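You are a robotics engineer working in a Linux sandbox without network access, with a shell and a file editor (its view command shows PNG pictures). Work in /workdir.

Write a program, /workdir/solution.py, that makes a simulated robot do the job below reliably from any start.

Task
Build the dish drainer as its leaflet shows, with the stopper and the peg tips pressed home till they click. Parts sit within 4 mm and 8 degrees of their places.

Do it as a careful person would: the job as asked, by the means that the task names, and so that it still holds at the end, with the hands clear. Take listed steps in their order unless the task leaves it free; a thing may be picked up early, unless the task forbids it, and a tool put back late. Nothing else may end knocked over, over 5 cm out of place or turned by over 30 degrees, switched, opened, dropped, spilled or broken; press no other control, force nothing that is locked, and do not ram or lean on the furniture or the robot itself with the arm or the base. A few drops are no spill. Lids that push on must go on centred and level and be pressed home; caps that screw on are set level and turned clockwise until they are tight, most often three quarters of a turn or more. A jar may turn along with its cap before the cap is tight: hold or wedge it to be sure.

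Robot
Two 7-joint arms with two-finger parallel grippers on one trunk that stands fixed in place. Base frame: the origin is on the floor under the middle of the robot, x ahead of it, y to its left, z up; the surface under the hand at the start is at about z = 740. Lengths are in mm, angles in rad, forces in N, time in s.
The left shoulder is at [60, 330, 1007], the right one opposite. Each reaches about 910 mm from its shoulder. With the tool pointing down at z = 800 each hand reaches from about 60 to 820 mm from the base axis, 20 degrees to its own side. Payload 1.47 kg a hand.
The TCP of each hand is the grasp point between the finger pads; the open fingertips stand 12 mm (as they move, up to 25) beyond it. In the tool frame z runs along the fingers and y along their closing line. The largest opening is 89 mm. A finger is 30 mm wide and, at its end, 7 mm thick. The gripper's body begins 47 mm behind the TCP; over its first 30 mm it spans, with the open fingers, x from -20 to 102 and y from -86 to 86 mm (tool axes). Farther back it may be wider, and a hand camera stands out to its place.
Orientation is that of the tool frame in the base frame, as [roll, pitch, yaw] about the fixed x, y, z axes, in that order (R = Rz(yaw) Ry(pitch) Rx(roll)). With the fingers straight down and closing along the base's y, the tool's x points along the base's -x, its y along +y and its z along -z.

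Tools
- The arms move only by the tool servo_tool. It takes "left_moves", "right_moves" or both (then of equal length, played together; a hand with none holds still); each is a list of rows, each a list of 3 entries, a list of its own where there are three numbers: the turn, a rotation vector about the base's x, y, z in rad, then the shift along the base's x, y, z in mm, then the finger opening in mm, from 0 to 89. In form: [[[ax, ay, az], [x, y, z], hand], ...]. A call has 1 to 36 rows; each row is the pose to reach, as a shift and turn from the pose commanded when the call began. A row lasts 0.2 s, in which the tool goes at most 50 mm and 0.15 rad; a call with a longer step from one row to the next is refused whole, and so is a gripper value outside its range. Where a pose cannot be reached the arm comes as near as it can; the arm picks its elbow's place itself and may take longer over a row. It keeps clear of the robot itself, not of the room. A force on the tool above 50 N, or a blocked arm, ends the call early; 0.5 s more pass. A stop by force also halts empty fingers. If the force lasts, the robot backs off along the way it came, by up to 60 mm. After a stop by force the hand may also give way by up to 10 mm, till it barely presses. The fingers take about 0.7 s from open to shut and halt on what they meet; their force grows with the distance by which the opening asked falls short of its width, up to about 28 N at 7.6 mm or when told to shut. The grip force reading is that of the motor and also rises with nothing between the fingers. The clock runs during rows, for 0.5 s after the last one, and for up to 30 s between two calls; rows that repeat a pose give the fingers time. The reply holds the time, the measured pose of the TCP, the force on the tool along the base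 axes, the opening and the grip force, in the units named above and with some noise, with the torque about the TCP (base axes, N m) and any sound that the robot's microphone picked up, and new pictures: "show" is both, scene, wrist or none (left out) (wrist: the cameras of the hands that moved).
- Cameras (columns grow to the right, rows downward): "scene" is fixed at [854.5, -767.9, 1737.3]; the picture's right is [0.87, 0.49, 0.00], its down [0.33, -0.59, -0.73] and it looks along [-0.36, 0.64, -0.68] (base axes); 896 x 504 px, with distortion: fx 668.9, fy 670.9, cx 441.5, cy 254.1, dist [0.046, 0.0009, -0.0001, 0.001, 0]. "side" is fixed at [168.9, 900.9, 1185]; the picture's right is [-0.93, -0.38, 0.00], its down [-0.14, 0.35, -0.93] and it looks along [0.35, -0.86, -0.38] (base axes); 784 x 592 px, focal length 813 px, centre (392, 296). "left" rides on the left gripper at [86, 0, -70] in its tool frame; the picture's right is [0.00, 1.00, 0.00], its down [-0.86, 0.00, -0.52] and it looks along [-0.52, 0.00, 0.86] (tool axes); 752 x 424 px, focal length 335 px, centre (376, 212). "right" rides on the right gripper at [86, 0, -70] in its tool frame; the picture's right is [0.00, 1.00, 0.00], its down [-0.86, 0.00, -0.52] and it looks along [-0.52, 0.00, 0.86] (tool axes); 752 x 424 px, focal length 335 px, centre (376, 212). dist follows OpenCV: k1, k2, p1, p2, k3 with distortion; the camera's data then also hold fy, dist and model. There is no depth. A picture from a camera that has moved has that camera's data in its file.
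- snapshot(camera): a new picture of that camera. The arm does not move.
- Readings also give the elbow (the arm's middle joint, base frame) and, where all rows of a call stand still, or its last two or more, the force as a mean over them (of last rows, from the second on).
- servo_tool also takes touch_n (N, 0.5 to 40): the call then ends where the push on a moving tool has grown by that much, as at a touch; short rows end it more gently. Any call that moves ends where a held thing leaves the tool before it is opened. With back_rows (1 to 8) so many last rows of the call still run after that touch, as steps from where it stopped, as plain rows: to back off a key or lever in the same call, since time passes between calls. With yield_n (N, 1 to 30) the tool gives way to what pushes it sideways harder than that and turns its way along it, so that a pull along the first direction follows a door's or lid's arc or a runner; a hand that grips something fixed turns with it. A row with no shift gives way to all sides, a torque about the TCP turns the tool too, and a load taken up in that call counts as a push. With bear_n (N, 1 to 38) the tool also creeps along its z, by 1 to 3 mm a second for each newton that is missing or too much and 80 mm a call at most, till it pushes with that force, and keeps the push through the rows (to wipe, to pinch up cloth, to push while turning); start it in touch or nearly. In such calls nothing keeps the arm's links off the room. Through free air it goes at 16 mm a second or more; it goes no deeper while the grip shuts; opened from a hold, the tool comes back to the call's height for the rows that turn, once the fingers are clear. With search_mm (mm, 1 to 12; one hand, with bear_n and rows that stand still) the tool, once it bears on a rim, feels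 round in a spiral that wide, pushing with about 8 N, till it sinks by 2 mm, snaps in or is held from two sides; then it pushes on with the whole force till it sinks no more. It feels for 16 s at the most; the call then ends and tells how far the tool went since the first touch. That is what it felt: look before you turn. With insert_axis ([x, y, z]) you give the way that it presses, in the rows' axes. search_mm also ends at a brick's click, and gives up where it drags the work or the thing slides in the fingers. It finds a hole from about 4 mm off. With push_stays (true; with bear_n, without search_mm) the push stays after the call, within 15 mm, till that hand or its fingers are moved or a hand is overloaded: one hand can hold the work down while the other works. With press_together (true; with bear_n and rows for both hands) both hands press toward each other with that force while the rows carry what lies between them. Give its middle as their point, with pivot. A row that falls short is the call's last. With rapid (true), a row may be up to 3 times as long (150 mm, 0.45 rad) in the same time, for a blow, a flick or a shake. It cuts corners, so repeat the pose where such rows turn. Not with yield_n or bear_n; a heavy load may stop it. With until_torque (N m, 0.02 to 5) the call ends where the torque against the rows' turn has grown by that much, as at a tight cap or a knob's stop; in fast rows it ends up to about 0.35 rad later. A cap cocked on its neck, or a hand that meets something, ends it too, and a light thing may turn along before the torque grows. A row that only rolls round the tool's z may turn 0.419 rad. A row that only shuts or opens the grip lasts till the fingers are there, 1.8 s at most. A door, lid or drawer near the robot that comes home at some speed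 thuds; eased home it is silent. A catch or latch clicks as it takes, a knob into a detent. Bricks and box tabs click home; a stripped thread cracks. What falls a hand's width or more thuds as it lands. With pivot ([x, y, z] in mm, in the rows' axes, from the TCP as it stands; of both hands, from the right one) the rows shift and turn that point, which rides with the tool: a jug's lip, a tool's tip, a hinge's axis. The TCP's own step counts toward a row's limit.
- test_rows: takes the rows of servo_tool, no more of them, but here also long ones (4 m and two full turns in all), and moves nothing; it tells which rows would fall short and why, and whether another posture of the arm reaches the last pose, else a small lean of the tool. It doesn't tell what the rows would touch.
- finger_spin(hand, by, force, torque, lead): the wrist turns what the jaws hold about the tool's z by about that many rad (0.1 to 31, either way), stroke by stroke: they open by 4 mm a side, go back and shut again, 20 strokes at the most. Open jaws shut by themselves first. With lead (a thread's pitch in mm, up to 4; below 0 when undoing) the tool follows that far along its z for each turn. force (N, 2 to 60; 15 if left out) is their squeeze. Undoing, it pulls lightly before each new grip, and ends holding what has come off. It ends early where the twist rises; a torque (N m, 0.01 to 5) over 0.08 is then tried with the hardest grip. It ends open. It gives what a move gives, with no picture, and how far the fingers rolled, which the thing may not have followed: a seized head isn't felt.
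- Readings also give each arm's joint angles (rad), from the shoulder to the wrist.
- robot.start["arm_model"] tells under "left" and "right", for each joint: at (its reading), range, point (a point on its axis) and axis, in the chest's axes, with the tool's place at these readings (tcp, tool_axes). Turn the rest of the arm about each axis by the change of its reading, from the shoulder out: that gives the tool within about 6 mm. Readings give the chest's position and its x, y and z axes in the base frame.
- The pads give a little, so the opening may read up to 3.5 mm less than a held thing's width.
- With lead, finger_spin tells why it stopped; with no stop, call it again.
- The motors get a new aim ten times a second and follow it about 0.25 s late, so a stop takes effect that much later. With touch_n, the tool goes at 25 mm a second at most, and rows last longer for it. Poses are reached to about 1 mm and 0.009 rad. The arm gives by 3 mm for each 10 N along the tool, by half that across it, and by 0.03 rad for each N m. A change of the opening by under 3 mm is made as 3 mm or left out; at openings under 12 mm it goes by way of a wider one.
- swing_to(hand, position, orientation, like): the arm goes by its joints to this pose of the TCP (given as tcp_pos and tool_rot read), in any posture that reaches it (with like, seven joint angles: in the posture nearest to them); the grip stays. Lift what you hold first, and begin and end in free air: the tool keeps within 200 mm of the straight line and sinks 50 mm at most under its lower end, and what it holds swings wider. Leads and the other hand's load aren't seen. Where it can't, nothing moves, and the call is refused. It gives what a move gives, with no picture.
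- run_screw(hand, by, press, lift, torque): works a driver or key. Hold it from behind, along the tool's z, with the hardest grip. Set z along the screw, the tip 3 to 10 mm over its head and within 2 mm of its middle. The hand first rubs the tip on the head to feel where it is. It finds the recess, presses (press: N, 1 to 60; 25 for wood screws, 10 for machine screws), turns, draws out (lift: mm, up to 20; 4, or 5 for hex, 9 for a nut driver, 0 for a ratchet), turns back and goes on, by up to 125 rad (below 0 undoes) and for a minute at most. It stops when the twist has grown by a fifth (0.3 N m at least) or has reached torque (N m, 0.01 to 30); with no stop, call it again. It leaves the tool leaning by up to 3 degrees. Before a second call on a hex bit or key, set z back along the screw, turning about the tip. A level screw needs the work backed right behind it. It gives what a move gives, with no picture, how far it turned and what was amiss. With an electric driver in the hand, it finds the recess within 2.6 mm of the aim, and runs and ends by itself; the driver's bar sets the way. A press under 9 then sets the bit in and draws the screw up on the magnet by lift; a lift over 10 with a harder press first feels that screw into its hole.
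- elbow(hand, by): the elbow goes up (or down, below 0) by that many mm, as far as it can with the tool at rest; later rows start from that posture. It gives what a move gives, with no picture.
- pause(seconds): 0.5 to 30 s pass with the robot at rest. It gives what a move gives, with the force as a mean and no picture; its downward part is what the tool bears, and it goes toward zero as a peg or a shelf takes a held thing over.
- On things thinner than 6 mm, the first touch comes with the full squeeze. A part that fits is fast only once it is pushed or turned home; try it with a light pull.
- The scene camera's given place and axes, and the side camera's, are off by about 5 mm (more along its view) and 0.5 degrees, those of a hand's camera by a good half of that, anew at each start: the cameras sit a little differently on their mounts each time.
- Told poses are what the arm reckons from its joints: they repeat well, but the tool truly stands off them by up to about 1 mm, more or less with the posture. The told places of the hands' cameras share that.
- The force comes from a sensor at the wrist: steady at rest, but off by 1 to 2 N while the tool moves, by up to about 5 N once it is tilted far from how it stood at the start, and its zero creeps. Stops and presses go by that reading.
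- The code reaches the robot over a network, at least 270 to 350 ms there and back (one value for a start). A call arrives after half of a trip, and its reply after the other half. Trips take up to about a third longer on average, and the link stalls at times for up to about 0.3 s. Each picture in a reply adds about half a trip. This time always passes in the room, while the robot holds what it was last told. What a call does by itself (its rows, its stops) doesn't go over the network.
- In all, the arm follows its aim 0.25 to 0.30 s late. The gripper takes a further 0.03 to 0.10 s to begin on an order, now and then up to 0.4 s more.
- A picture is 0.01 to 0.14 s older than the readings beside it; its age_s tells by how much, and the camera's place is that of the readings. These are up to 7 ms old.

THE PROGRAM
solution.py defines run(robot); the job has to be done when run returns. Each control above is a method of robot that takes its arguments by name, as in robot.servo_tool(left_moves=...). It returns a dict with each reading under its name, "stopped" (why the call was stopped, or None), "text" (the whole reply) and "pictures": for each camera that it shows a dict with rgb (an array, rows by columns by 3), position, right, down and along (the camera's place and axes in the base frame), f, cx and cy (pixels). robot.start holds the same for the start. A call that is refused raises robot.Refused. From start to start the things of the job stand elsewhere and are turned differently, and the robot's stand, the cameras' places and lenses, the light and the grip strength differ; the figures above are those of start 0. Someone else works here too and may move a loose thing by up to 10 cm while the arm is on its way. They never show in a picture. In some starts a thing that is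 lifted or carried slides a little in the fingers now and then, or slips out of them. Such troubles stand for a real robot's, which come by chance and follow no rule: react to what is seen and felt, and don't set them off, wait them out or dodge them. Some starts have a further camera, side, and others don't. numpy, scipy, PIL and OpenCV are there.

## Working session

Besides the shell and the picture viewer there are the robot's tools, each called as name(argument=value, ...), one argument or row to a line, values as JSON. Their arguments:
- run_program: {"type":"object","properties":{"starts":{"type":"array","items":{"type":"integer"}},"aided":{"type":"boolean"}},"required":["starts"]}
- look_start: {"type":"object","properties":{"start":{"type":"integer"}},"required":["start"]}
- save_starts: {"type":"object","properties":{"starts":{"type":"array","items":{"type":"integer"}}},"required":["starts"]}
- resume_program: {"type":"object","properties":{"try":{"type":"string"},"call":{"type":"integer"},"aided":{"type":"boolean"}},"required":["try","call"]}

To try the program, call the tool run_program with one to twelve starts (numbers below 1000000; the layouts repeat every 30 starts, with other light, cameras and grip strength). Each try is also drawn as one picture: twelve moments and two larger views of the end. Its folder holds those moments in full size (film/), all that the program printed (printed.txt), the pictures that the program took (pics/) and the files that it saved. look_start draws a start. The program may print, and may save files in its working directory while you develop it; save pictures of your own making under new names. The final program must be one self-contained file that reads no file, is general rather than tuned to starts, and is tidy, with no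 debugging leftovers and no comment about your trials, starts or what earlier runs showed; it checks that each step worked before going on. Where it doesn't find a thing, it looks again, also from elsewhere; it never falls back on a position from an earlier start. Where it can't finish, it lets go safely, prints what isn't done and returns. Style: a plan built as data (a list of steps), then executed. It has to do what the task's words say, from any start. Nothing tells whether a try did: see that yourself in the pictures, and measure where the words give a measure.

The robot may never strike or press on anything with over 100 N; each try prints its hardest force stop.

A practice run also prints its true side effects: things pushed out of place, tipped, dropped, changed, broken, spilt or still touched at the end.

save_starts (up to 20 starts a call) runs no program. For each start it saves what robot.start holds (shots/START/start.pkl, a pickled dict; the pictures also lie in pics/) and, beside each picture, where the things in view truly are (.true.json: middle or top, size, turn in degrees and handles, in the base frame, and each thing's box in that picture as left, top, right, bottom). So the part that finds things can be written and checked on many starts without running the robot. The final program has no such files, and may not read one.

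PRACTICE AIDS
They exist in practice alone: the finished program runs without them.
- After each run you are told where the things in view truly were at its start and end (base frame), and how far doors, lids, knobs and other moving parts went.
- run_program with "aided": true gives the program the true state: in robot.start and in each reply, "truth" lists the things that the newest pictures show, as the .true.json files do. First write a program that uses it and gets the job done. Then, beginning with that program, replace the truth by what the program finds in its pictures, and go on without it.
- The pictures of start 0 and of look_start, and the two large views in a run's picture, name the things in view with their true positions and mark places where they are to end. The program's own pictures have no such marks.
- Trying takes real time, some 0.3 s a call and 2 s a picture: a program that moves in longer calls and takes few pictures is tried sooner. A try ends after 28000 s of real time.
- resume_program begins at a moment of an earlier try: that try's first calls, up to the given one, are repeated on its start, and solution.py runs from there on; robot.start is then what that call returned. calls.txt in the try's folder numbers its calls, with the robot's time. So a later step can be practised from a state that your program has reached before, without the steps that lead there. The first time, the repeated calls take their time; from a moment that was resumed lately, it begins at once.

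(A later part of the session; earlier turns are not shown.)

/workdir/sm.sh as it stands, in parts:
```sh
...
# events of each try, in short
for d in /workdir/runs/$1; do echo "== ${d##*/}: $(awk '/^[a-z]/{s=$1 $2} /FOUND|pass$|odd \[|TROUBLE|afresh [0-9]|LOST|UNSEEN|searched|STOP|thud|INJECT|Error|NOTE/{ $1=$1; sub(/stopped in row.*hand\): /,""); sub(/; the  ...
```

run_program(
  starts=[17,3,22,14],
)

```text
start 17: the program crashed; ended at 945 s after 397 calls; force stops 0; side effects: none; picture: runs/023_start17/film.png
truly, at the start (base frame, mm): bamboo rail middle [350.0, 217.0, 750.0], turned -76.0 degrees; bamboo rail middle [400.0, -33.0, 750.0], turned -81.0 degrees; plate hoop middle [429.0, 353.0, 794.0], turned -2.0 degrees; plate hoop middle [465.0, 352.0, 794.0], turned -2.0 degrees; plate hoop middle [501.0, 351.0, 794.0], turned -2.0 degrees; plate hoop middle [537.0, 350.0, 794.0], turned -2.0 degrees; plate hoop middle [573.0, 349.0, 794.0], turned -2.0 degrees; plate hoop middle [609.0, 348.0, 794.0], turned -2.0 degrees; glass peg middle [555.0, -303.0, 801.0], turned 93.0 degrees; glass peg middle [510.0, -306.0, 801.0], turned 93.0 degrees; glass peg middle [465.0, -308.0, 801.0], turned 93.0 degrees; cream cutlery holder middle [761.0, -225.0, 790.0], turned 3.0 degrees; divider middle [599.0, -301.0, 800.0], turned -87.0 degrees; divider middle [643.0, -299.0, 800.0], turned -87.0 degrees; peg tip middle [334.0, 35.0, 750.0], turned -6.0 degrees; peg tip middle [405.0, -188.0, 750.0], turned -163.0 degrees
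truly, at the end (base frame, mm): bamboo rail middle [602.0, 132.0, 755.0], turned -90.0 degrees; bamboo rail middle [480.0, -30.0, 773.0], turned 161.0 degrees; plate hoop middle [429.0, 353.0, 794.0], turned -2.0 degrees; plate hoop middle [465.0, 352.0, 794.0], turned -2.0 degrees; plate hoop middle [501.0, 351.0, 794.0], turned -2.0 degrees; plate hoop middle [537.0, 350.0, 794.0], turned -2.0 degrees; plate hoop middle [573.0, 349.0, 794.0], turned -2.0 degrees; plate hoop middle [609.0, 348.0, 794.0], turned -2.0 degrees; glass peg middle [555.0, -303.0, 801.0], turned 93.0 degrees; glass peg middle [510.0, -306.0, 801.0], turned 93.0 degrees; glass peg middle [465.0, -308.0, 801.0], turned 93.0 degrees; cream cutlery holder middle [761.0, -225.0, 790.0], turned 3.0 degrees; divider middle [599.0, -301.0, 800.0], turned -87.0 degrees; divider middle [643.0, -299.0, 800.0], turned -87.0 degrees; peg tip middle [334.0, 35.0, 750.0], turned -6.0 degrees; peg tip middle [405.0, -188.0, 750.0], turned -163.0 degrees
RuntimeError('too many troubles') cpu 222.2 calls 397 undone ['rail 2 on', 'hoop 1 in', 'hoop 2 in', 'hoop 3 in'] 7 troubles
Traceback (most recent call last):
  File "solution.py", line 1894, in run
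    try: _run(Logged(robot))
         ~~~~^^^^^^^^^^^^^^^
  File "solution.py", line 1820, in run
    job.carry_out(step)
    ~~~~~~~~~~~~~^^^^^^
  File "solution.py", line 1549, in carry_out
    print("  TROUBLE no part or no grasp")
    ~~~~~^^^^^^^^^^^^^^^^^^^^^^^^^^^^^^^^^
  File "solution.py", line 1844, in print
    if STATE['bad']>STATE.get('most',9): raise RuntimeError('too many troubles')
                                         ^^^^^^^^^^^^^^^^^^^^^^^^^^^^^^^^^^^^^^^
RuntimeError: too many troubles

During handling of the above exception, another exception occurred:

Traceback (most recent call last):
  File "solution.py", line 1895, in run
    except Exception as e: STATE['end']=repr(e); print(traceback.format_exc())
                                                 ~~~~~^^^^^^^^^^^^^^^^^^^^^^^^
  File "solution.py", line 1844, in print
    if STATE['bad']>STATE.get('most',9): raise RuntimeError('too many troubles')
                                         ^^^^^^^^^^^^^^^^^^^^^^^^^^^^^^^^^^^^^^^
RuntimeError: too many troubles

start 3: the program crashed; ended at 1550 s after 613 calls; force stops 0; side effects: dry peg2 on the floor; picture: runs/023_start3/film.png
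truly, at the start (base frame, mm): bamboo rail middle [358.0, 226.0, 750.0], turned -86.0 degrees; bamboo rail middle [301.0, -114.0, 750.0], turned -96.0 degrees; plate hoop middle [417.0, 323.0, 794.0], turned -1.0 degrees; plate hoop middle [453.0, 323.0, 794.0], turned -1.0 degrees; plate hoop middle [489.0, 322.0, 794.0], turned -1.0 degrees; plate hoop middle [525.0, 322.0, 794.0], turned -1.0 degrees; plate hoop middle [561.0, 321.0, 794.0], turned -1.0 degrees; plate hoop middle [597.0, 321.0, 794.0], turned -1.0 degrees; glass peg middle [428.0, -337.0, 801.0], turned 93.0 degrees; glass peg middle [383.0, -339.0, 801.0], turned 93.0 degrees; glass peg middle [338.0, -341.0, 801.0], turned 93.0 degrees; cream cutlery holder middle [600.0, -214.0, 790.0], turned -86.0 degrees; divider middle [472.0, -335.0, 800.0], turned -87.0 degrees; divider middle [517.0, -333.0, 800.0], turned -87.0 degrees; peg tip middle [321.0, 62.0, 750.0], turned 133.0 degrees; peg tip middle [375.0, -434.0, 750.0], turned -83.0 degrees
truly, at the end (base frame, mm): bamboo rail middle [358.0, 226.0, 750.0], turned -86.0 degrees; bamboo rail middle [306.0, -114.0, 750.0], turned -96.0 degrees; plate hoop middle [417.0, 323.0, 794.0], turned -1.0 degrees; plate hoop middle [453.0, 323.0, 794.0], turned -1.0 degrees; plate hoop middle [489.0, 322.0, 794.0], turned -1.0 degrees; plate hoop middle [525.0, 322.0, 794.0], turned -1.0 degrees; plate hoop middle [561.0, 321.0, 794.0], turned -1.0 degrees; plate hoop middle [597.0, 321.0, 794.0], turned -1.0 degrees; glass peg middle [426.0, -337.0, 801.0], turned 93.0 degrees; glass peg middle [381.0, -339.0, 801.0], turned 93.0 degrees; glass peg middle [180.0, -437.0, 6.0], turned -174.0 degrees; cream cutlery holder middle [545.0, -125.0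, 795.0], turned -90.0 degrees; divider middle [510.0, -125.0, 804.0], turned -90.0 degrees; divider middle [563.0, -125.0, 805.0], turned -90.0 degrees; peg tip middle [321.0, 62.0, 750.0], turned 133.0 degrees; peg tip middle [375.0, -434.0, 750.0], turned -83.0 degrees
RuntimeError('too many troubles') cpu 590.4 calls 613 undone ['peg 1 in ', 'tip 1 on '] 7 troubles
Traceback (most recent call last):
  File "solution.py", line 1555, in carry_out
    attempts[0].pick()
    ~~~~~~~~~~~~~~~~^^
  File "solution.py", line 1654, in pick
    raise self.bad_grasp(f"the fingers did not close on the {self.kind.name}")
<run_path>.Trouble: the fingers did not close on the peg

During handling of the above exception, another exception occurred:

Traceback (most recent call last):
  File "solution.py", line 1894, in run
    try: _run(Logged(robot))
         ~~~~^^^^^^^^^^^^^^^
  File "solution.py", line 1820, in run
    job.carry_out(step)
    ~~~~~~~~~~~~~^^^^^^
  File "solution.py", line 1563, in carry_out
    print("  TROUBLE", trouble)
    ~~~~~^^^^^^^^^^^^^^^^^^^^^^
  File "solution.py", line 1844, in print
    if STATE['bad']>STATE.get('most',9): raise RuntimeError('too many troubles')
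                                         ^^^^^^^^^^^^^^^^^^^^^^^^^^^^^^^^^^^^^^^
RuntimeError: too many troubles

During handling of the above exception, another exception occurred:

Traceback (most recent call last):
  File "solution.py", line 1895, in run
    except Exception as e: STATE['end']=repr(e); print(traceback.format_exc())
                                                 ~~~~~^^^^^^^^^^^^^^^^^^^^^^^^
  File "solution.py", line 1844, in print
    if STATE['bad']>STATE.get('most',9): raise RuntimeError('too many troubles')
                                         ^^^^^^^^^^^^^^^^^^^^^^^^^^^^^^^^^^^^^^^
RuntimeError: too many troubles

start 22: the program crashed; ended at 1937 s after 870 calls; force stops 0; side effects: none; picture: runs/023_start22/film.png
truly, at the start (base frame, mm): bamboo rail middle [389.0, 219.0, 750.0], turned -94.0 degrees; bamboo rail middle [453.0, 14.0, 750.0], turned -94.0 degrees; plate hoop middle [463.0, 381.0, 794.0], turned -2.0 degrees; plate hoop middle [499.0, 380.0, 794.0], turned -2.0 degrees; plate hoop middle [535.0, 379.0, 794.0], turned -2.0 degrees; plate hoop middle [571.0, 377.0, 794.0], turned -2.0 degrees; plate hoop middle [607.0, 376.0, 794.0], turned -2.0 degrees; plate hoop middle [643.0, 375.0, 794.0], turned -2.0 degrees; glass peg middle [602.0, -225.0, 801.0], turned 90.0 degrees; glass peg middle [557.0, -225.0, 801.0], turned 90.0 degrees; glass peg middle [512.0, -225.0, 801.0], turned 90.0 degrees; cream cutlery holder middle [587.0, -141.0, 790.0], turned -93.0 degrees; divider middle [646.0, -225.0, 800.0], turned -90.0 degrees; divider middle [691.0, -225.0, 800.0], turned -90.0 degrees; peg tip middle [398.0, -117.0, 750.0], turned -130.0 degrees; peg tip middle [586.0, -286.0, 750.0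], turned -84.0 degrees
truly, at the end (base frame, mm): bamboo rail middle [389.0, 219.0, 750.0], turned -94.0 degrees; bamboo rail middle [453.0, 14.0, 750.0], turned -95.0 degrees; plate hoop middle [463.0, 381.0, 794.0], turned -2.0 degrees; plate hoop middle [499.0, 380.0, 794.0], turned -2.0 degrees; plate hoop middle [535.0, 379.0, 794.0], turned -2.0 degrees; plate hoop middle [571.0, 377.0, 794.0], turned -2.0 degrees; plate hoop middle [607.0, 376.0, 794.0], turned -2.0 degrees; plate hoop middle [643.0, 375.0, 794.0], turned -2.0 degrees; glass peg middle [602.0, -224.0, 801.0], turned 101.0 degrees; glass peg middle [602.0, 40.0, 802.0], turned 177.0 degrees; glass peg middle [674.0, 40.0, 802.0], turned 148.0 degrees; cream cutlery holder middle [644.0, -26.0, 795.0], turned 90.0 degrees; divider middle [646.0, -297.0, 772.0], turned -106.0 degrees; divider middle [692.0, -225.0, 800.0], turned -90.0 degrees; peg tip middle [674.0, 40.0, 858.0], turned -119.0 degrees; peg tip middle [436.0, -103.0, 750.0], turned 38.0 degrees
RuntimeError('too many troubles') cpu 373.3 calls 870 undone ['stopper i', 'tip 2 on '] 7 troubles
Traceback (most recent call last):
  File "solution.py", line 1559, in carry_out
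    attempts[-1].put()
    ~~~~~~~~~~~~~~~~^^
  File "solution.py", line 1925, in _dput
    print('  INJECT drop',k,len(poses)); raise Trouble('dropped')
                                         ^^^^^^^^^^^^^^^^^^^^^^^^
<run_path>.Trouble: dropped

During handling of the above exception, another exception occurred:

Traceback (most recent call last):
  File "solution.py", line 1894, in run
    try: _run(Logged(robot))
         ~~~~^^^^^^^^^^^^^^^
  File "solution.py", line 1820, in run
    job.carry_out(step)
    ~~~~~~~~~~~~~^^^^^^
  File "solution.py", line 1567, in carry_out
    self.search(thing)
    ~~~~~~~~~~~^^^^^^^
  File "solution.py", line 1527, in search
    print("  LOST", thing.kind.name)
    ~~~~~^^^^^^^^^^^^^^^^^^^^^^^^^^^
  File "solution.py", line 1844, in print
    if STATE['bad']>STATE.get('most',9): raise RuntimeError('too many troubles')
                                         ^^^^^^^^^^^^^^^^^^^^^^^^^^^^^^^^^^^^^^^
RuntimeError: too many troubles

During handling of the above exception, another exception occurred:

Traceback (most recent call last):
  File "solution.py", line 1895, in run
    except Exception as e: STATE['end']=repr(e); print(traceback.format_exc())
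                                                 ~~~~~^^^^^^^^^^^^^^^^^^^^^^^^
  File "solution.py", line 1844, in print
    if STATE['bad']>STATE.get('most',9): raise RuntimeError('too many troubles')
                                         ^^^^^^^^^^^^^^^^^^^^^^^^^^^^^^^^^^^^^^^
RuntimeError: too many troubles

start 14: the program ran to its end; ended at 821 s after 392 calls; force stops 0; side effects: none; picture: runs/023_start14/film.png
truly, at the start (base frame, mm): bamboo rail middle [258.0, 177.0, 750.0], turned -100.0 degrees; bamboo rail middle [261.0, -70.0, 750.0], turned -115.0 degrees; plate hoop middle [372.0, 276.0, 794.0], turned 5.0 degrees; plate hoop middle [408.0, 279.0, 794.0], turned 5.0 degrees; plate hoop middle [444.0, 282.0, 794.0], turned 5.0 degrees; plate hoop middle [480.0, 285.0, 794.0], turned 5.0 degrees; plate hoop middle [516.0, 288.0, 794.0], turned 5.0 degrees; plate hoop middle [552.0, 291.0, 794.0], turned 5.0 degrees; glass peg middle [406.0, -346.0, 801.0], turned 81.0 degrees; glass peg middle [361.0, -339.0, 801.0], turned 81.0 degrees; glass peg middle [317.0, -332.0, 801.0], turned 81.0 degrees; cream cutlery holder middle [474.0, -238.0, 790.0], turned -103.0 degrees; divider middle [449.0, -352.0, 800.0], turned -99.0 degrees; divider middle [494.0, -359.0, 800.0], turned -99.0 degrees; peg tip middle [241.0, -279.0, 750.0], turned -138.0 degrees; peg tip middle [624.0, -191.0, 750.0], turned 58.0 degrees
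truly, at the end (base frame, mm): bamboo rail middle [402.0, 82.0, 755.0], turned -90.0 degrees; bamboo rail middle [502.0, 82.0, 755.0], turned -90.0 degrees; plate hoop middle [426.0, 103.0, 760.0], turned 63.0 degrees; plate hoop middle [452.0, 154.0, 795.0], turned 90.0 degrees; plate hoop middle [452.0, 125.0, 795.0], turned 90.0 degrees; plate hoop middle [389.0, 329.0, 746.0], turned -85.0 degrees; plate hoop middle [452.0, 97.0, 795.0], turned 90.0 degrees; plate hoop middle [553.0, 292.0, 794.0], turned 5.0 degrees; glass peg middle [406.0, -346.0, 801.0], turned 81.0 degrees; glass peg middle [361.0, -339.0, 801.0], turned 81.0 degrees; glass peg middle [317.0, -332.0, 801.0], turned 81.0 degrees; cream cutlery holder middle [474.0, -238.0, 790.0], turned -103.0 degrees; divider middle [449.0, -352.0, 800.0], turned -99.0 degrees; divider middle [494.0, -359.0, 800.0], turned -99.0 degrees; peg tip middle [241.0, -279.0, 750.0], turned -138.0 degrees; peg tip middle [624.0, -191.0, 750.0], turned 58.0 degrees
 cpu 64.6 calls 392 undone [] 4 troubles
```

```bash
cd /workdir && for s in 17 3 22 14; do echo "== $s"; grep -v '^ *File\|^ *~\|^    [a-z]\| fit \|probe\|touch at\|gripped\|found \|mount\|pressed' runs/023_start$s/out.txt | sed 's/  */ /g' | cut -c1-150 | tr '\n' '|' | cut -c1-5000; echo; done
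```

```text
== 17
rail 1 on its pins| pick left usual [ 2.6 0. 32. 0. 165. ] 3.9 -76 | INJECT drop 6 25| TROUBLE dropped| tier 12 [393.9 181.9 749.8 97. 3.9] 0.88 722| inspected [394.7 181.7 750.4 96.8 0. ] 0.82 758 flat 0.81 [394.8 181.7 760.4 -83.1 177.9]| FOUND rail [394.7 181.7 750.4 96.8 0. ] None|rail 1 on its pins| pick left usual [ 0. 0. 29. 0. 180.] 3.2 -83 | rests [ 0.2 -0.1 0.5] [ 0. -0.2 -0.1] 0.94|rail 2 on its pins| pick left usual [ 0. 0. 29. 0. 180.] 2.8 -81 | INJECT drop 3 19| TROUBLE dropped| tier 9 [389.1 -14. 750.4 96.9 91. ] 0.8 714| inspected [388.9 -14. 750.8 96.9 90. ] 0.79 741 flat 0.79 [379. -15.1 750.5 96.9 89.5]| FOUND rail [388.9 -14. 750.8 96.9 90. ] None|rail 2 on its pins| pick right ODD [-75. 14.5 10. 0. 90. ] 8.8 97 pass| odd [ 1.6 -0.8 3.3 1.4 -41.1 -4.7] 0.47 135| odd [ -1.1 -0.3 -2.1 0.9 -18.1 -0.9] 0.45 176| pick left usual [ 0. 0. 29. 0. 180.] 6.3 50 | TROUBLE the rail is not where it was| tier 6 [471.2 18.2 797.2 32. 43.6] 0.0 0| tier 55 [460.3 -16.1 775. 165.5 83.1] 0.76 740| inspected [460.3 -17. 774.9 165.4 84.1] 0.87 787 flat 0.55 [462.7 -7.3 775.9 -14.6 95.9]| FOUND rail [460.3 -17. 774.9 165.4 84.1] None|rail 2 on its pins| pick left ODD [ 75. 14. 10. 180. 90.] 9.2 -14 pass| odd [ 1.3 1.3 2.6 -1.4 -41.2 4.6] 0.47 128| odd [ -0.4 0.1 -3.3 -1.5 -24.2 1.4] 0.43 187| pick right usual [ 0. 0. 29. 0. 180.] 6.5 -50 | TROUBLE the rail is not where it was| tier 6 [ 468.4 16.4 770.9 -151. 87.8] 0.86 803| inspected [ 468.5 16.5 771.1 -151. 89.9] 0.86 776 flat 0.79 [463.7 25.2 771.1 29. 90.1]| FOUND rail [ 468.5 16.5 771.1 -151. 89.9] None|rail 2 on its pins| pick right ODD [ 75. 14. 10. 180. 90.] 8.2 29 pass| odd [ 1.5 -0.6 3. 1.4 -41.2 -4.6] 0.47 134| odd [ -1.4 -0.2 -2.8 0.8 -18.1 -0.8] 0.45 177| pick left usual [ 0. 0. 29. 0. 180.]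 6.3 50 | TROUBLE the rail is not where it was| tier 8 [480.4 -30.3 772.6 160.6 7.8] 0.35 928| tier 68 [480.2 -30.8 769. 160.3 72.6] 0.59 815| tier 68 [480.5 -29.3 772.4 -19.6 31.9] 0.46 942| tier 72 [480.3 -29.4 773. 160.5 60.6] 0.82 872| inspected [479.9 -30.3 773. 160.4 57.2] 0.91 993 flat 0.44 [476.7 -38.1 767.6 160.4 57.2]| FOUND rail [479.9 -30.3 773. 160.4 57.2] None|rail 2 on its pins| TROUBLE no part or no grasp|Traceback (most recent call last):| ^^^^^^^^^^^^^^^^^^^^^^^^^^^^^^^^^^^^^^^|RuntimeError: too many troubles||cpu 222.2 calls 397|

== 3
cutlery holder in its seat| pick right usual [ 0. 0. 91.6 0. 180. ] 0.1 4 | afresh 1 [-0.8 -0.3 0.9 -0. 0.3 -0. ] 0.61 0.86| afresh 1 [-0.9 -0.4 1.1 -0.1 0.3 -0.1] 0.64 0.87| rests [0.3 0.1 1.6] [-0.9 -0.1 0.1] 0.73|divider 1 in the holder| pick right usual [ 0. 0. 114.5 0. 180. ] 2.5 -87 | INJECT drop 1 49| TROUBLE dropped| FOUND divider [ 518.8 -333.4 798.5 92.9 3. ] peg block|divider 1 in the holder| pick right usual [ -0. 0. 121.9 90. 180. ] 5.5 3 | afresh 1 [ 4.5 0. 3.8 -0.1 -2.7 -0. ] 0.83 0.77| rests [-0.2 -0.6 1.7] [-0.1 0.6 0. ] 0.42| TROUBLE the divider is not seen at its place| tier 3 [ 513.4 -125.1 803.2 90.3 9.9] 0.55 206| tier 79 [ 562.2 -123.7 805.9 89.9 0.8] 0.55 212| tier 71 [ 513.4 -125.1 803.2 90.2 9.9] 0.55 206| tier 80 [ 513.4 -125.1 803.2 90.3 9.9] 0.55 206| tier 81 [ 562.2 -123.7 805.9 89.9 0.8] 0.55 212| tier 81 [ 562.9 -126.3 823. 90.1 3.1] 0.28 243| tier 81 [ 562.2 -123.7 805.9 89.9 0.8] 0.55 212| inspected [ 562.4 -123.6 807.4 89.5 1.3] 0.52 311 flat 0.47 [ 562. -122.4 751.4 89.5 1.3]| #286 TEST right hand would fall short: row 2, 3 (row 2: joint 6, 7 at its end (1 is at the shoulder); short by 19.0 mm and 0.401 rad; another posture| tier 3 [ 516.9 -125.6 800.7 90. 6.8] 0.58 201| tier 81 [ 516.4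 -125.3 800.7 90. 7.4] 0.59 200| tier 80 [ 516.4 -125.3 800.7 90. 7.4] 0.58 200| tier 63 [ 512.8 -126.4 801.4 89.5 10.9] 0.56 183| tier 81 [ 593.3 -148.3 816.2 -110. 42.5] 0.52 78| tier 81 [ 518.5 -126.7 817.6 90.1 7.2] 0.34 234| tier 78 [ 564.5 -134.9 817.4 -170.6 48.7] 0.21 177| inspected [ 520. -124.6 800.8 90. 2.5] 0.48 340 flat 0.43 [ 517.6 -124.9 744.9 90. 2.5]| FOUND divider [ 524.8 -125.2 805.2 90.2 1.7] tray|divider 1 in the holder| pick right usual [ 0. 0. 114.5 0. 180. ] 2.5 -87 | TROUBLE the fingers did not close on the divider| #349 TEST right hand would fall short: row 2 (row 2: joint 6, 7 at its end (1 is at the shoulder); short by 13.0 mm and 0.297 rad; another posture of| tier 3 [ 566.5 -138.1 794.6 87.7 9.1] 0.26 155| tier 23 [ 566.5 -138.1 794.6 87.7 9.1] 0.26 155| tier 32 [ 453.1 -286.6 790.3 87.6 43.6] 0.15 258| tier 27 [ 411.9 -377.4 796.7 89.5 44. ] 0.04 198| tier 29 [ 566.6 -144.9 820.7 90.9 9.3] 0.2 175| tier 33 [ 465.6 -304.5 820.7 88.6 34.5] 0.14 268| tier 40 [ 448.8 -243.6 825.6 53.5 22.5] 0.08 202| FOUND divider [ 562.8 -125.2 806.1 90.1 0.1] tray|peg 1 in its socket| pick right usual [ 2. 0. 97.5 0. 168. ] 1.7 3 | #392 heard: thud| INJECT drop 8 47| TROUBLE dropped| #393 heard: thud| tier 3 [ 255.8 -447.9 802.2 -0.2 10.8] 0.29 108| tier 8 [ 356.5 -266.5 800.5 0.1 10.6] 0.18 123| tier 12 [ 276.2 -168.1 777.4 -48.2 133.8] 0.43 97| tier 14 [ 278.2 -141.3 795.3 0.1 10.7] 0.27 101| tier 27 [ 348.9 -265. 816. 0.1 26.8] 0.29 115| tier 27 [ 278. -284.6 805.3 -31.6 145.6] 0.5 82| tier 27 [ 316.2 -137.7 796.2 -83.5 67.4] 0.32 166| inspected [ 275.5 -283. 804.1 -31.6 144.9] 0.46 140 flat 0.12 [ 301.7 -303.2 851.1 -31.6 144.9]| tier 3 [329.7 -65. 797.9 -0. 2.1] 0.18 150| tier 8 [ 499.4 -107.7 798.5 122.9 18.4] 0.12 56| tier 26 [246.3 159.4 753.9 88.8 89.8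] 0.47 193| tier 8 [ 493.9 -121.3 778.7 110.1 136.3] 0.25 87| tier 27 [308.1 -80.8 763.1 -96.1 89.8] 0.5 189| tier 27 [270.1 83.9 775.9 -89.3 90.6] 0.46 228| tier 27 [309.4 -67.7 763. -96.1 89.8] 0.51 206| inspected [309. -67.1 762.5 173.8 90. ] 0.0 0 flat 0.55 [315.4 -10.5 762.8 -96.1 89.8]| tier 3 [ 343.7 -134.3 804.6 0. 4. ] 0.15 130| tier 9 [ 520.9 -317.6 787. -90.2 47.7] 0.28 285| tier 12 [ 276. -179.6 788.7 -48.4 132.1] 0.47 75| tier 13 [ 227.4 -197. 747.6 90.3 90.6] 0.4 147| tier 27 [ 518.1 -336.8 821.1 111.4 25.1] 0.3 150| tier 27 [ 297.8 -204.4 819.1 -48.4 131.5] 0.46 89| tier 27 [ 301.5 -160.5 766.6 82.6 86. ] 0.43 195| inspected [ 300.3 -158.8 764.7 173.8 90. ] 0.53 271 flat 0.52 [ 306.5 -101.5 764.6 84.3 89.9]| FOUND peg [ 300.3 -158.8 764.7 173.8 90. ] None|peg 1 in its socket| pick left ODD [23.2 -0. 5. -0. 45. ] 16.5 -96 pass| TROUBLE the fingers did not close on the peg| tier 2 [ 501.3 -292.3 798.1 0.1 4.7] 0.2 88| tier 9 [259.9 -96.1 794.8 0.3 8.5] 0.31 139| tier 16 [262.6 -82.9 795.2 -31.8 23.8] 0.27 123| tier 8 [ 311.5 -178. 794.4 94.9 173.9] 0.16 151| tier 27 [ 306.4 -138.3 770.8 80.5 90. ] 0.3 253| tier 27 [ 341. -251.7 816.6 29.3 21.5] 0.24 125| tier 27 [302.1 -37.9 825. 89.6 157.4] 0.24 137| tier 3 [ 317.8 -193.7 800.7 -0.1 3.1] 0.14 119| tier 6 [333. -65.8 790.6 -0.1 4.3] 0.18 140| tier 27 [243.8 120.5 749. -89.3 95.9] 0.44 194| tier 8 [ 493.2 -118.3 784.6 111.2 44.4] 0.26 82| tier 27 [310.8 -67.6 763.3 -95.8 90.1] 0.49 209| tier 27 [270.4 83.9 776.5 -89.6 90.1] 0.47 224| tier 27 [312.1 -54.5 763.3 -96. 90.3] 0.45 231| inspected [310.6 -67.9 762.9 -6.1 90. ] 0.0 0 flat 0.53 [ 304.9 -124.8 763.5 -95.8 90.1]| tier 3 [ 351.6 -138. 799. 0. 2.7] 0.15 118| tier 8 [ 360.1 -268.7 796.5 0.3 7.1] 0.17 145| tier 12 [ 276.1 -178.9 789. -48.4 131.7] 0.48 75| tier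 13 [ 228.1 -197.1 747.8 90.3 90.1] 0.43 147| tier 27 [ 425.1 -129.6 818.3 -82.2 133.2] 0.38 108| tier 27 [ 303.4 -161.6 767.1 83.3 87.8] 0.46 193| tier

== 22
stopper in the drain| pick right usual [ -1.7 0. 37.7 0. 170. ] 1.3 15 | INJECT drop 3 24| TROUBLE dropped| tier 6 [ 426.3 -158.7 752.4 0. 3.4] 0.94 80| inspected [ 426.6 -158.5 744.1 -179.9 180. ] 0.93 145 flat 0.93 [ 426.3 -158.4 755.8 -180. 177.8]| FOUND stopper [ 426.6 -158.5 744.1 -179.9 180. ] None|stopper in the drain| TROUBLE no part or no grasp| tier 0 [602. 115. 752. -89.9 0.1] 0.0 0| tier 20 [ 791. 97. 766. -128.9 81.7] 0.16 114| tier 11 [789.9 97.6 764.5 -74.1 132.2] 0.18 114| tier 17 [ 777.4 96.2 760.7 -108.3 41.8] 0.2 102| tier 22 [ 809.9 295. 791.2 -174.3 42. ] 0.18 61| tier 8 [471.5 10.6 787.7 2.4 60. ] 0.11 59| tier 12 [ 776.7 82.3 767.9 -108.8 96.1] 0.16 122| tier 10 [ 423. -154.3 755.3 44.9 162.6] 0.16 51| tier 23 [ 427.5 -152.5 757.2 26.3 173.4] 0.07 63| tier 24 [602. 115. 752. -89.9 0.1] 0.0 0| tier 27 [602. 115. 752. -89.9 0.1] 0.0 0| tier 27 [ 428.6 -136.4 774. 151.3 140.3] 0.09 71| tier 26 [ 433.8 -143.1 780.2 163.4 145.8] 0.14 86| tier 25 [ 420.1 -121.6 785.4 7.7 116.2] 0.11 81| tier 11 [602. 115. 752. -89.9 0.1] 0.0 0| tier 23 [ 430.7 -159.1 752.2 98.2 130.4] 0.31 48| tier 27 [602. 115. 752. -89.9 0.1] 0.0 0| tier 21 [ 430.6 -159.2 752.6 88.3 95.2] 0.17 54| tier 27 [ 436.6 -182.3 777.8 -40.2 57.4] 0.21 73| tier 26 [ 437.4 -184. 784.2 -35.6 50.7] 0.17 78| tier 27 [ 426.4 -167.8 780.5 -100.8 102.2] 0.19 81| tier 12 [621. 396.7 752.7 1.3 17. ] 0.15 101| tier 27 [ 572. 400.6 745.7 -153.7 132.2] 0.11 66| tier 27 [572.1 396.2 748.6 164.7 139.1] 0.15 84| tier 27 [474.5 404.1 753.3 163.5 153.5] 0.14 69| tier 27 [521.4 391.8 780.3 -68.7 40.3] 0.1 101| tier 27 [561.1 404.5 782.8 161.2 55.1] 0.11 116|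 tier 27 [516.9 374.8 785.1 -96.3 43.7] 0.13 99| tier 0 [602. 115. 752. -89.9 0.1] 0.0 0| tier 27 [ 881.5 101.7 752.8 -143.5 82.4] 0.12 111| tier 18 [878.4 165.2 756.4 -86.2 81.6] 0.24 69| tier 27 [944.3 37.6 755.6 -29.2 47.6] 0.23 85| tier 25 [ 870.4 92. 795.2 -136.3 53. ] 0.18 133| tier 27 [ 593.2 -202.2 781.9 9.1 177.4] 0.05 28| tier 27 [ 923.5 36.7 774.9 -135.9 30.6] 0.14 101| tier 0 [602. 115. 752. -89.9 0.1] 0.0 0| tier 0 [602. 115. 752. -89.9 0.1] 0.0 0| tier 0 [602. 115. 752. -89.9 0.1] 0.0 0| tier 0 [602. 115. 752. -89.9 0.1] 0.0 0| tier 0 [602. 115. 752. -89.9 0.1] 0.0 0| tier 0 [602. 115. 752. -89.9 0.1] 0.0 0| tier 20 [ 531.3 -244.7 783.5 180. 90.9] 0.0 35| tier 9 [535. 400.4 751.8 77.8 176.3] 0.03 29| tier 25 [912.1 202.5 755.8 -82.3 23.6] 0.17 77| tier 27 [534.7 403.1 752.8 -94.1 155. ] 0.02 31| tier 27 [ 568.9 389.9 752.9 -111.1 174.3] 0.08 41| tier 27 [884. 122.7 780.5 -75.9 101.6] 0.17 86| tier 27 [590. 401.9 788.2 129.3 176.8] 0.08 43| tier 27 [585.4 389.1 783.3 -16.2 22. ] 0.1 50| LOST stopper|cutlery holder in its seat| pick right usual [ 0. 0. 91.6 0. 180. ] 0.5 -3 | INJECT drop 3 13| TROUBLE dropped| tier 6 [ 598.2 -165.5 792.1 -1.9 52.8] 0.8 657| inspected [ 598.4 -164.9 792.9 -1.9 52.7] 0.77 1026 flat 0.36 [ 599.7 -125.1 762.6 -1.9 52.7]| FOUND holder [ 598.4 -164.9 792.9 -1.9 52.7] None|cutlery holder in its seat| pick right ODD [ 52.7 7.2 107.7 90. 150. ] 26.2 88 | afresh 1 [-1. -0.1 1.4 -0.1 0.4 0.1] 0.77 0.87| afresh 1 [-1.3 -0.2 1.5 -0.1 0.6 0.2] 0.8 0.88| afresh 1 [-1.3 -0.2 1.7 0. 0.5 0.2] 0.82 0.89| rests [ 0.4 -0.2 -1. ] [-0.1 0.3 -0.3] 0.9|peg 1 in its socket| pick right usual [ -3.6 0. 98.5 0. 160. ] 1.6 15 | rests [0. 0.3 0. ] [-0. -0.2 -0. ] 0.97|peg 2 in its socket| pick right usual [ 0. 0. 94.9 0. 180. ] 0.2 15 | #503 heard: thud| INJECT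 drop 12 36| TROUBLE dropped| tier 2 [418.8 -10.4 798.1 0.2 12.3] 0.15 165| tier 16 [ 570.4 -146.9 797.6 0. 0.2] 0.83 176| inspected [ 570.3 -146.7 797.5 0. 0. ] 0.9 249 flat 0.9 [ 570.4 -146.8 740.1 0. 0.1]| FOUND peg [ 570.3 -146.7 797.5 0. 0. ] None|peg 2 in its socket| pick right usual [ 0. 0. 94.9 0. 180. ] 0.2 15 | #548 TEST right hand would fall short: row 5, 6 (row 5: joint 6, 7 at its end (1 is at the shoulder); short by 97.0 mm and 0.175 rad; another posture| TROUBLE the right hand fell short of its aim| #559 TEST right hand would fall short: row 1 (row 1: joint 6 at its end (1 is at the shoulder); short by 9.0 mm and 0.0 rad; another posture of the a| #562 TEST right hand would fall short: row 1 (row 1: joint 5, 6, 7 at its end (1 is at the shoulder); short by 47.0 mm and 0.0 rad; another posture o| #565 TEST right hand would fall short: row 1, 2 (row 1: joint 6 at its end (1 is at the shoulder); short by 93.0 mm and 0.0 rad; another posture of t| #568 TEST right hand would fall short: row 1, 2 (row 1: joint 6 at its end (1 is at the shoulder); short by 143.0 mm and 0.0 rad; another posture of | #571 TEST right hand would fall short: row 1, 2 (row 1: joint 5, 6 at its end (1 is at the shoulder); short by 58.0 mm and 0.838 rad; another posture| tier 3 [763.7 59.7 790.1 -0.2 9.5] 0.49 133| tier 26 [ 569.5 -147.5 797.1 0. 0.2] 0.81 143| inspected [ 569.3 -147. 797.2 -0.2 0. ] 0.78 248 flat 0.77 [ 569.4 -146.8 739.6 0. 0.1]| FOUND peg [ 569.3 -147. 797.2 -0.2 0. ] None|peg 2 in its socket| pick right usual [ 0. 0. 94.9

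== 14
rail 1 on its pins| pick right usual [ 0. 0. 29. 0. 180.] 3.5 80 | #87 heard: thud| INJECT drop 13 32| TROUBLE dropped| tier 12 [269.5 129.7 750.2 84.4 20.6] 0.86 603| inspected [272.6 129.3 750.1 84.4 0. ] 0.8 659 flat 0.87 [265.9 129.9 741.7 84.5 20.9]| FOUND rail [272.6 129.3 750.1 84.4 0. ] None|rail 1 on its pins| pick left usual [ 0. 0. 29. 0. 180.] 2.9 -116 | rests [-0.1 0.2 0.1] [-0.2 -0.1 0.2] 0.96|rail 2 on its pins| pick right usual [ 0. 0. 29. 0. 180.] 2.9 84 | INJECT drop 1 17| TROUBLE dropped| tier 12 [272.6 129.7 749.8 84.1 0.3] 0.82 649| inspected [272.5 129.8 750.1 84.1 0. ] 0.86 654 flat 0.86 [272.5 129.7 740.1 84.1 0.2]| FOUND rail [272.5 129.8 750.1 84.1 0. ] None|rail 2 on its pins| pick right usual [ 0. 0. 29. 0. 180.] 2.9 84 | rests [-0.7 -0.5 1.8] [0.4 0.2 0. ] 0.95|hoop 1 in the rails| pick left usual [ 36. 0. 93.7 0. 180. ] 1.9 -85 | INJECT drop 21 26| TROUBLE dropped| FOUND hoop [516.5 288.3 795.4 95. 1.9] hoop rack|hoop 1 in the rails| pick left usual [ 36. 0. 93.7 0. 180. ] 1.1 -85 | rests [1. 0.2 0.9] [0.1 0.2 0.2] 0.79|hoop 2 in the rails| pick left usual [ 36. 0. 93.7 0. 180. ] 2.3 -85 | rests [ 0.9 -0.3 0.7] [-0.1 0.2 0.1] 0.86|hoop 3 in the rails| pick left usual [ 36. 0. 93.7 0. 180. ] 2.3 -85 | #328 heard: thud, thud| INJECT drop 13 34| TROUBLE dropped| FOUND hoop [518. 289.2 794.7 -84.3 3.1] hoop rack|hoop 3 in the rails| pick left usual [ 36. 0. 93.7 0. 180. ] 15.8 -85 | rests [ 0.8 -0. 0.6] [-0. 0.3 -0.1] 0.89| audit rail 1 on 0.9 681 [0.3 0.3 0.9 0.4 0.1 0.2]| audit rail 2 on 0.83 664 [0.2 0.2 0.7 0.3 0.1 0.2]| audit hoop 1 in 0.93 347 [ 0.5 0.1 -0.7 0.3 -0.5 0. ]| audit hoop 2 in 0.92 382 [ 0.4 -0.2 -0.9 0. -0. -0.1]| audit hoop 3 in 0.92 393 [ 0.2 0.4 -1. -0.1 -0.1 -0.3]|The dish drainer is built.|cpu 64.6 calls 392|
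```

View /workdir/runs/023_start17/film.png

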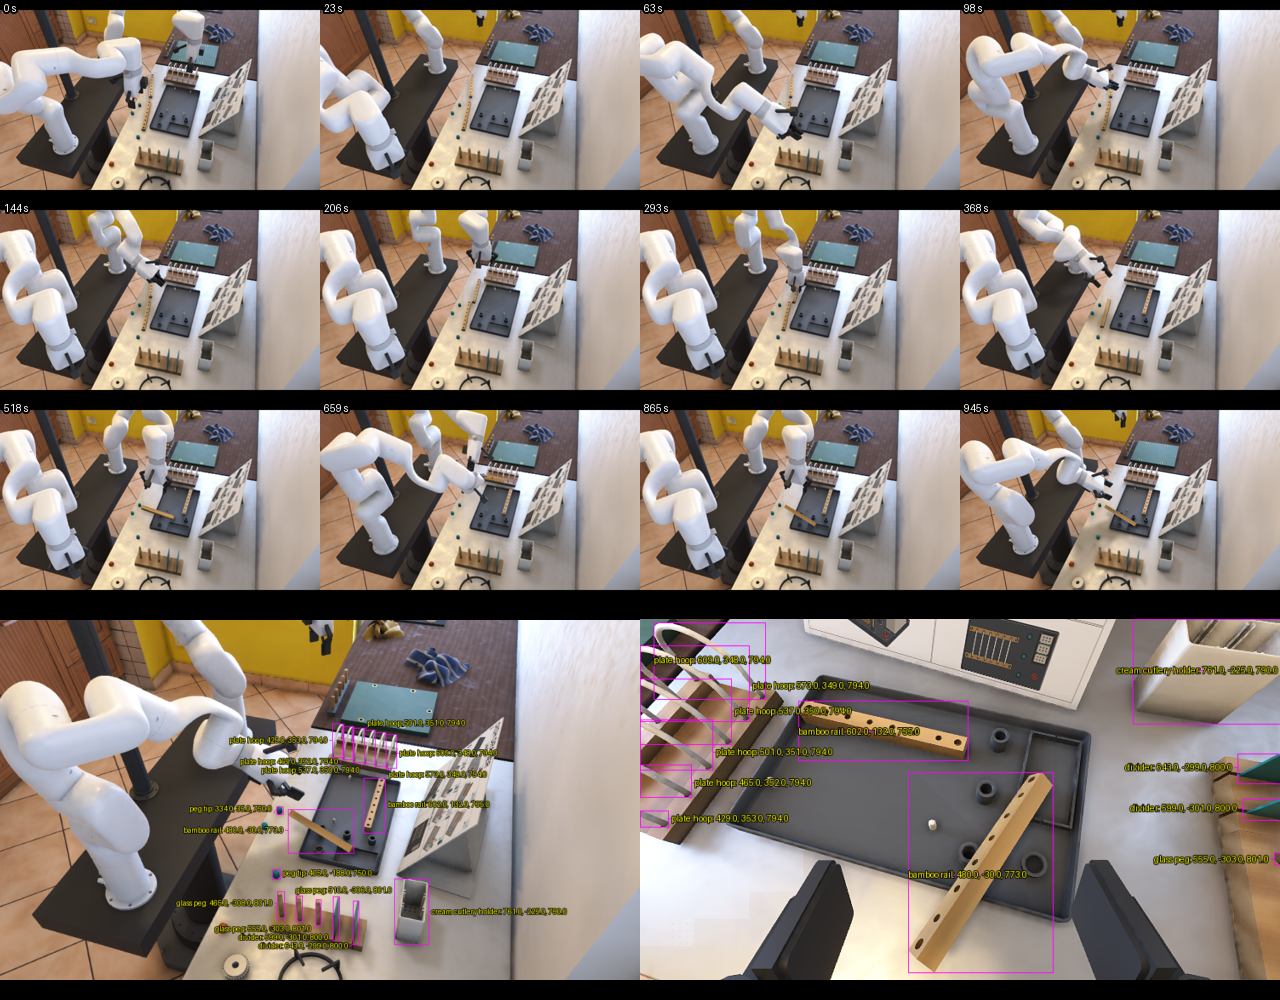

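```bash
cd /workdir && for d in runs/*; do f=$d/out.txt; [ -f $f ] || f=$d/printed.txt; if grep -q "left the tool" $f 2>/dev/null && ! grep -q INJECT $f; then echo "$d: $(awk '/^[a-z]/{s=$1 $2} /left the tool/{printf "[%s] %s | ", s, substr($0,7,60)}' $f)"; fi; done; ls runs | tr '\n' ' '
```

```text
runs/012_start10: [rail1] #110 STOP: stopped in row 4 (right hand): the held thing lef | 
runs/014_start1: [rail2] #142 STOP: stopped in row 5 (right hand): the held thing lef | 
runs/015_start9: [rail1] #114 STOP: stopped in row 2 (left hand): the held thing left | 
runs/018_start19: [rail1] #123 STOP: stopped in row 8 (left hand): the held thing left | [rail1] #156 STOP: stopped in row 6 (right hand): the held thing lef | [hoop3] #334 STOP: stopped in row 8 (left hand): the held thing left | 
runs/021_start16: [divider1] #332 STOP: stopped in row 16 (right hand): the held thing le | 
002_start1 004_start0 005_start0 006_start0 007_start0 007_start25 008_start0 009_start0 010_start0 011_start0 011_start1 011_start2 011_start3 012_start0 012_start1 012_start10 012_start11 012_start2 012_start3 012_start8 012_start9 013_start1 014_start1 014_start10 014_start11 014_start12 014_start13 014_start2 014_start3 014_start9 015_start12 015_start9 016_start12 016_start9 017_start22 018_start14 018_start15 018_start16 018_start17 018_start18 018_start19 019_start0 020_start14 020_start15 020_start17 020_start19 020_start22 021_start16 021_start25 021_start26 021_start4 021_start5 021_start6 022_start17 022_start22 022_start3 023_start14 023_start17 023_start22 023_start3 
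```

```bash
cd /workdir && cat t8.py; grep -n "measure_odd\|odd \[" runs/023_start17/out.txt | sed 's/  */ /g' | cut -c1-170 | head -48 | tail -44; ls runs/023_start17/pics | tr '\n' ' ' | cut -c1-900
```

```text
from lib import *
# t8 run:n ... : draw the best multi-view fit logged at call n
ims=[]
for a in sys.argv[1:]:
    d,n=a.split(':'); R=Run(d)
    fs=[f for f in R.fits if f[0]==int(n) and f[1] not in('tray',)]; m=max(len(f[9]) for f in fs); f=max((f for f in fs if len(f[9])==m),key=lambda f:f[4])
    for vn,hn,tool,op,m in f[9]:
        v=R.view(vn); v.tool=tool
        k=KINDS[f[1]]; c=apply(f[3],(0,0,k.height*.4)); z=v.project(c)[1]
        ims.append(draw(v,[(k,f[3])],c,min(4,z/335*330/max(k.height*1.4,60)),(310,340),hiding=[Box(a,b) for a,b in f[8]]))
        cv2.putText(ims[-1],a,(3,14),0,0.5,(0,255,255),1)
mont(ims,cols=4)
57: #206 fit rail [ 476.5 12.5 1013.7 14.5 94.8] d=[ 0.1 -4.1 2.3] [ 0.8 -0.6 0.3] sup 0.36 e 0.00 n 23 settle<measure_odd<offer
58: #206 fit rail [ 474.9 11.6 1015.7 15.2 99.5] d=[-0.3 -2.2 2.1] [ 0.7 0. -0.1] sup 0.87 e 0.47 n 22 settle<measure_odd<offer
59: #206 fit rail [ 474. 10.8 1018.1 15.3 104. ] d=[-0. -0.4 1.4] [ 0.1 0.1 -0. ] sup 0.89 e 0.49 n 23 settle<measure_odd<offer
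60: #206 fit rail [ 473.1 11.1 1019. 15.2 109. ] d=[-0.2 -0.5 -0.1] [-0. -0. -0.2] sup 0.94 e 0.97 n 24 settle<measure_odd<offer
61: #206 fit rail [ 472.5 11.2 1020.5 15.2 113.9] d=[ 0.1 -0.3 -1.7] [-0.1 0. 0.1] sup 0.89 e 0.49 n 22 settle<measure_odd<offer
62: #206 fit rail [ 473.2 12.1 1018.8 15.2 118.1] d=[-0. -3.6 -1.7] [-0.8 0.1 0.2] sup 0.77 e 0.00 n 25 settle<measure_odd<offer
63: #206 fit rail [ 472.6 8.4 1021.4 15.1 123.7] d=[ 0. -0.2 -1.4] [ 0.1 -0.1 0. ] sup 0.32 e 0.00 n 24 settle<measure_odd<offer
64: #206 fit rail [ 470. 10. 1022.7 15.1 128.1] d=[-1.1 -1.6 -5.1] [-0.1 -0. 0. ] sup 0.40 e 0.10 n 49 settle<measure_odd<offer
65: #206 fit rail [ 471.8 8.8 1021.4 15. 132.1] d=[-0.6 -3.1 -3. ] [-0.1 0.4 0.6] sup 0.23 e 0.08 n 75 settle<measure_odd<offer
66: #206 fit rail [ 471.9 8.7 1021.1 14.6 136. ] d=[-0.6 -4.4 -3. ] [-0.2 0.5 0.9] sup 0.19 e 0.06 n 89 settle<measure_odd<offer
67: #206 fit rail [ 472. 9. 1020. 14.9 140.2] d=[-1.1 -6.6 -2.4] [0.2 0.1 0.4] sup 0.21 e 0.06 n 95 settle<measure_odd<offer
68: #206 fit rail [478.7 40.1 972.5 34.3 109.2] d=[ 2.1 -0.3 -6.9] [-0.3 4.6 0.8] sup 0.46 e 0.41 n 134 settle<measure_odd<offer
69: #206 fit rail [478.2 35.2 980.7 31.9 108.8] d=[-0.8 0.6 -5.7] [-0.3 4.1 0.4] sup 0.41 e 0.01 n 123 settle<measure_odd<offer
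70: #206 fit rail [479.1 31.9 987.8 29.4 108.5] d=[-0.6 0.5 -4.8] [-0.2 3.5 0.4] sup 0.43 e 0.00 n 108 settle<measure_odd<offer
71: #206 fit rail [481.7 30.3 993.4 26.4 108.3] d=[ 2.2 -1.5 -4.2] [-0.2 2.6 1.2] sup 0.47 e 0.72 n 91 settle<measure_odd<offer
72: #206 fit rail [ 478.8 24.2 1001.3 24.2 108.3] d=[-0.4 0.3 -2.9] [-0.1 2.1 0.3] sup 0.43 e 0.00 n 78 settle<measure_odd<offer
73: #206 fit rail [ 477.6 19.9 1007.8 21.5 108.4] d=[-0.3 0.4 -1.9] [-0.1 1.5 0.2] sup 0.46 e 0.00 n 62 settle<measure_odd<offer
74: #206 fit rail [ 476.4 16.2 1013.4 18.2 108.6] d=[ 0.5 -0.7 -1.1] [-0.1 0.6 0.5] sup 0.53 e 0.96 n 43 settle<measure_odd<offer
75: #206 fit rail [ 473.1 11.1 1019. 15.2 109. ] d=[-0.2 -0.5 -0.1] [-0. -0. -0.2] sup 0.94 e 0.97 n 24 settle<measure_odd<offer
76: #206 fit rail [ 469.7 6.2 1024.8 12.4 109. ] d=[-0. -0.1 0.6] [0. 0.1 0. ] sup 0.49 e 0.25 n 2 settle<measure_odd<offer
77: #206 fit rail [ 464.9 2.8 1030.1 8.8 109.1] d=[ 0. -0.1 -0.4] [-0. -0.1 0. ] sup 0.42 e 0.54 n 2 settle<measure_odd<offer
78: #206 fit rail [ 460.1 -1.8 1034.5 5. 109. ] d=[ 0. -0. -0.] [ 0. 0. -0.] sup 0.00 e 0.00 n 2 settle<measure_odd<offer
79: #206 fit rail [ 454.6 -6.1 1038.2 0.2 109. ] d=[-0. -0. 0.] [ 0. -0. -0.] sup 0.00 e 0.00 n 1 settle<measure_odd<offer
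80: #206 fit rail [ 448.8 -10.4 1041.2 -6. 109. ] d=[-0. -0. 0.1] [ 0. -0. -0.] sup 0.05 e 0.00 n 2 settle<measure_odd<offer
81: #206 fit rail [ 442.5 -14.5 1043.6 -14. 109. ] d=[-0. 0. -0.] [ 0. 0. -0.] sup 0.00 e 0.00 n 1 settle<measure_odd<offer
82: #206 fit rail [ 435.9 -18.6 1045.2 -24.6 109. ] d=[0. 0. 0.] [0. 0. 0.] sup 0.00 e 0.00 n 0 settle<measure_odd<offer
83: #206 fit rail [478.8 40.3 972.5 34.4 109.2] d=[ 0.1 -0. -0.1] [-0. 0.1 0. ] sup 0.47 e 0.45 n 135 settle<measure_odd<offer
84: #206 fit rail [ 473.1 11.1 1018.9 15.3 109. ] d=[-0. -0.1 -0. ] [-0. 0. -0.] sup 0.94 e 0.97 n 24 settle<measure_odd<offer
85: #206 fit rail [ 473.1 11.1 1018.9 15.3 109. ] d=[-0. -0.1 -0. ] [-0. 0. -0.] sup 0.94 e 0.97 n 24 settle<measure_odd<offer
86: #206 fit rail [ 474. 10.8 1018.1 15.3 104. ] d=[-0. -0. 0.] [-0. -0. -0.] sup 0.88 e 0.49 n 23 settle<measure_odd<offer
87: #206 fit rail [ 472.6 11.2 1020.5 15.2 113.9] d=[ 0.1 -0.1 -0. ] [-0. 0. 0.] sup 0.89 e 0.49 n 21 settle<measure_odd<offer
88: #206 fit rail [ 474.8 11.6 1015.5 15.3 99.6] d=[-0.2 -0.1 -0. ] [ 0.1 0.1 -0.1] sup 0.87 e 0.46 n 22 settle<measure_odd<offer
89: #206 fit rail [478.8 40.3 972.5 34.4 109.2] d=[-0. 0. -0.] [-0. 0. 0.] sup 0.47 e 0.45 n 135 settle<measure_odd<offer
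90: #206 fit rail [ 473.1 11.2 1018.8 15.3 109. ] d=[-0. -0. -0.] [-0. 0. -0.] sup 0.94 e 0.97 n 24 settle<measure_odd<offer
91: #206 fit rail [ 473.1 11.2 1018.8 15.3 109. ] d=[-0. -0. -0.] [-0. 0. -0.] sup 0.94 e 0.97 n 24 settle<measure_odd<offer
92: odd [ 1.6 -0.8 3.3 1.4 -41.1 -4.7] 0.47 135
93: #210 fit rail [468.2 3.6 961. 3.9 93.8] d=[-1.3 0.2 -4.6] [ 0. -1. -0.5] sup 0.10 e 0.18 n 202 settle<measure_odd<offer
94: #210 fit rail [467.4 6.6 964.1 10. 100.3] d=[-2.6 -0. -3.2] [ 0.1 -0.3 0.1] sup 0.09 e 0.08 n 206 settle<measure_odd<offer
95: #210 fit rail [469. 9.6 965. 14.2 105.9] d=[-0.6 -0.4 -1.3] [ 0. -0.8 0.1] sup 0.09 e 0.17 n 202 settle<measure_odd<offer
96: #210 fit rail [470.4 16.8 970.7 24.2 115.8] d=[-0.6 1.2 -5.1] [0.2 4.9 1. ] sup 0.44 e 0.18 n 115 settle<measure_odd<offer
97: #210 fit rail [470.2 16. 971.2 24.7 119.2] d=[-0.4 0.1 0.3] [-0.1 1.2 0.1] sup 0.43 e 0.19 n 116 settle<measure_odd<offer
98: #210 fit rail [470.7 15.2 971.3 24.8 122.5] d=[ 0.2 -0.3 6. ] [-0.3 -2.5 -0.2] sup 0.43 e 0.22 n 117 settle<measure_odd<offer
99: #210 fit rail [471. 25.4 982.5 31.9 132.5] d=[-0.6 0.7 -4. ] [-0.2 3.5 0.7] sup 0.47 e 0.51 n 134 settle<measure_odd<offer
100: #210 fit rail [471.4 25.5 983.5 32.1 136.2] d=[ 0.2 -0.1 0.2] [-0. -0.3 -0. ] sup 0.46 e 0.38 n 134 settle<measure_odd<offer
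000_left.json 000_left.png 000_right.json 000_right.png 000_scene.json 000_scene.png 000_side.json 000_side.png 014_left.json 014_left.png 017_left.json 017_left.png 021_left.json 021_left.png 024_left.json 024_left.png 031_right.json 031_right.png 034_right.json 034_right.png 038_right.json 038_right.png 041_right.json 041_right.png 048_right.json 048_right.png 053_right.json 053_right.png 058_right.json 058_right.png 063_right.json 063_right.png 073_left.json 073_left.png 079_left.json 079_left.png 084_left.json 084_left.png 089_left.json 089_left.png 096_left.json 096_left.png 099_left.json 099_left.png 113_left.json 113_left.png 118_left.json 118_left.png 122_left.json 122_left.png 127_left.json 127_left.png 133_left.json 133_left.png 137_left.json 137_left.png 142_left.json 142_left.png 146_left.json 146_left.png 154_left.json 154_left.png 158_left.json 158_left.png 165_left.json 16
```

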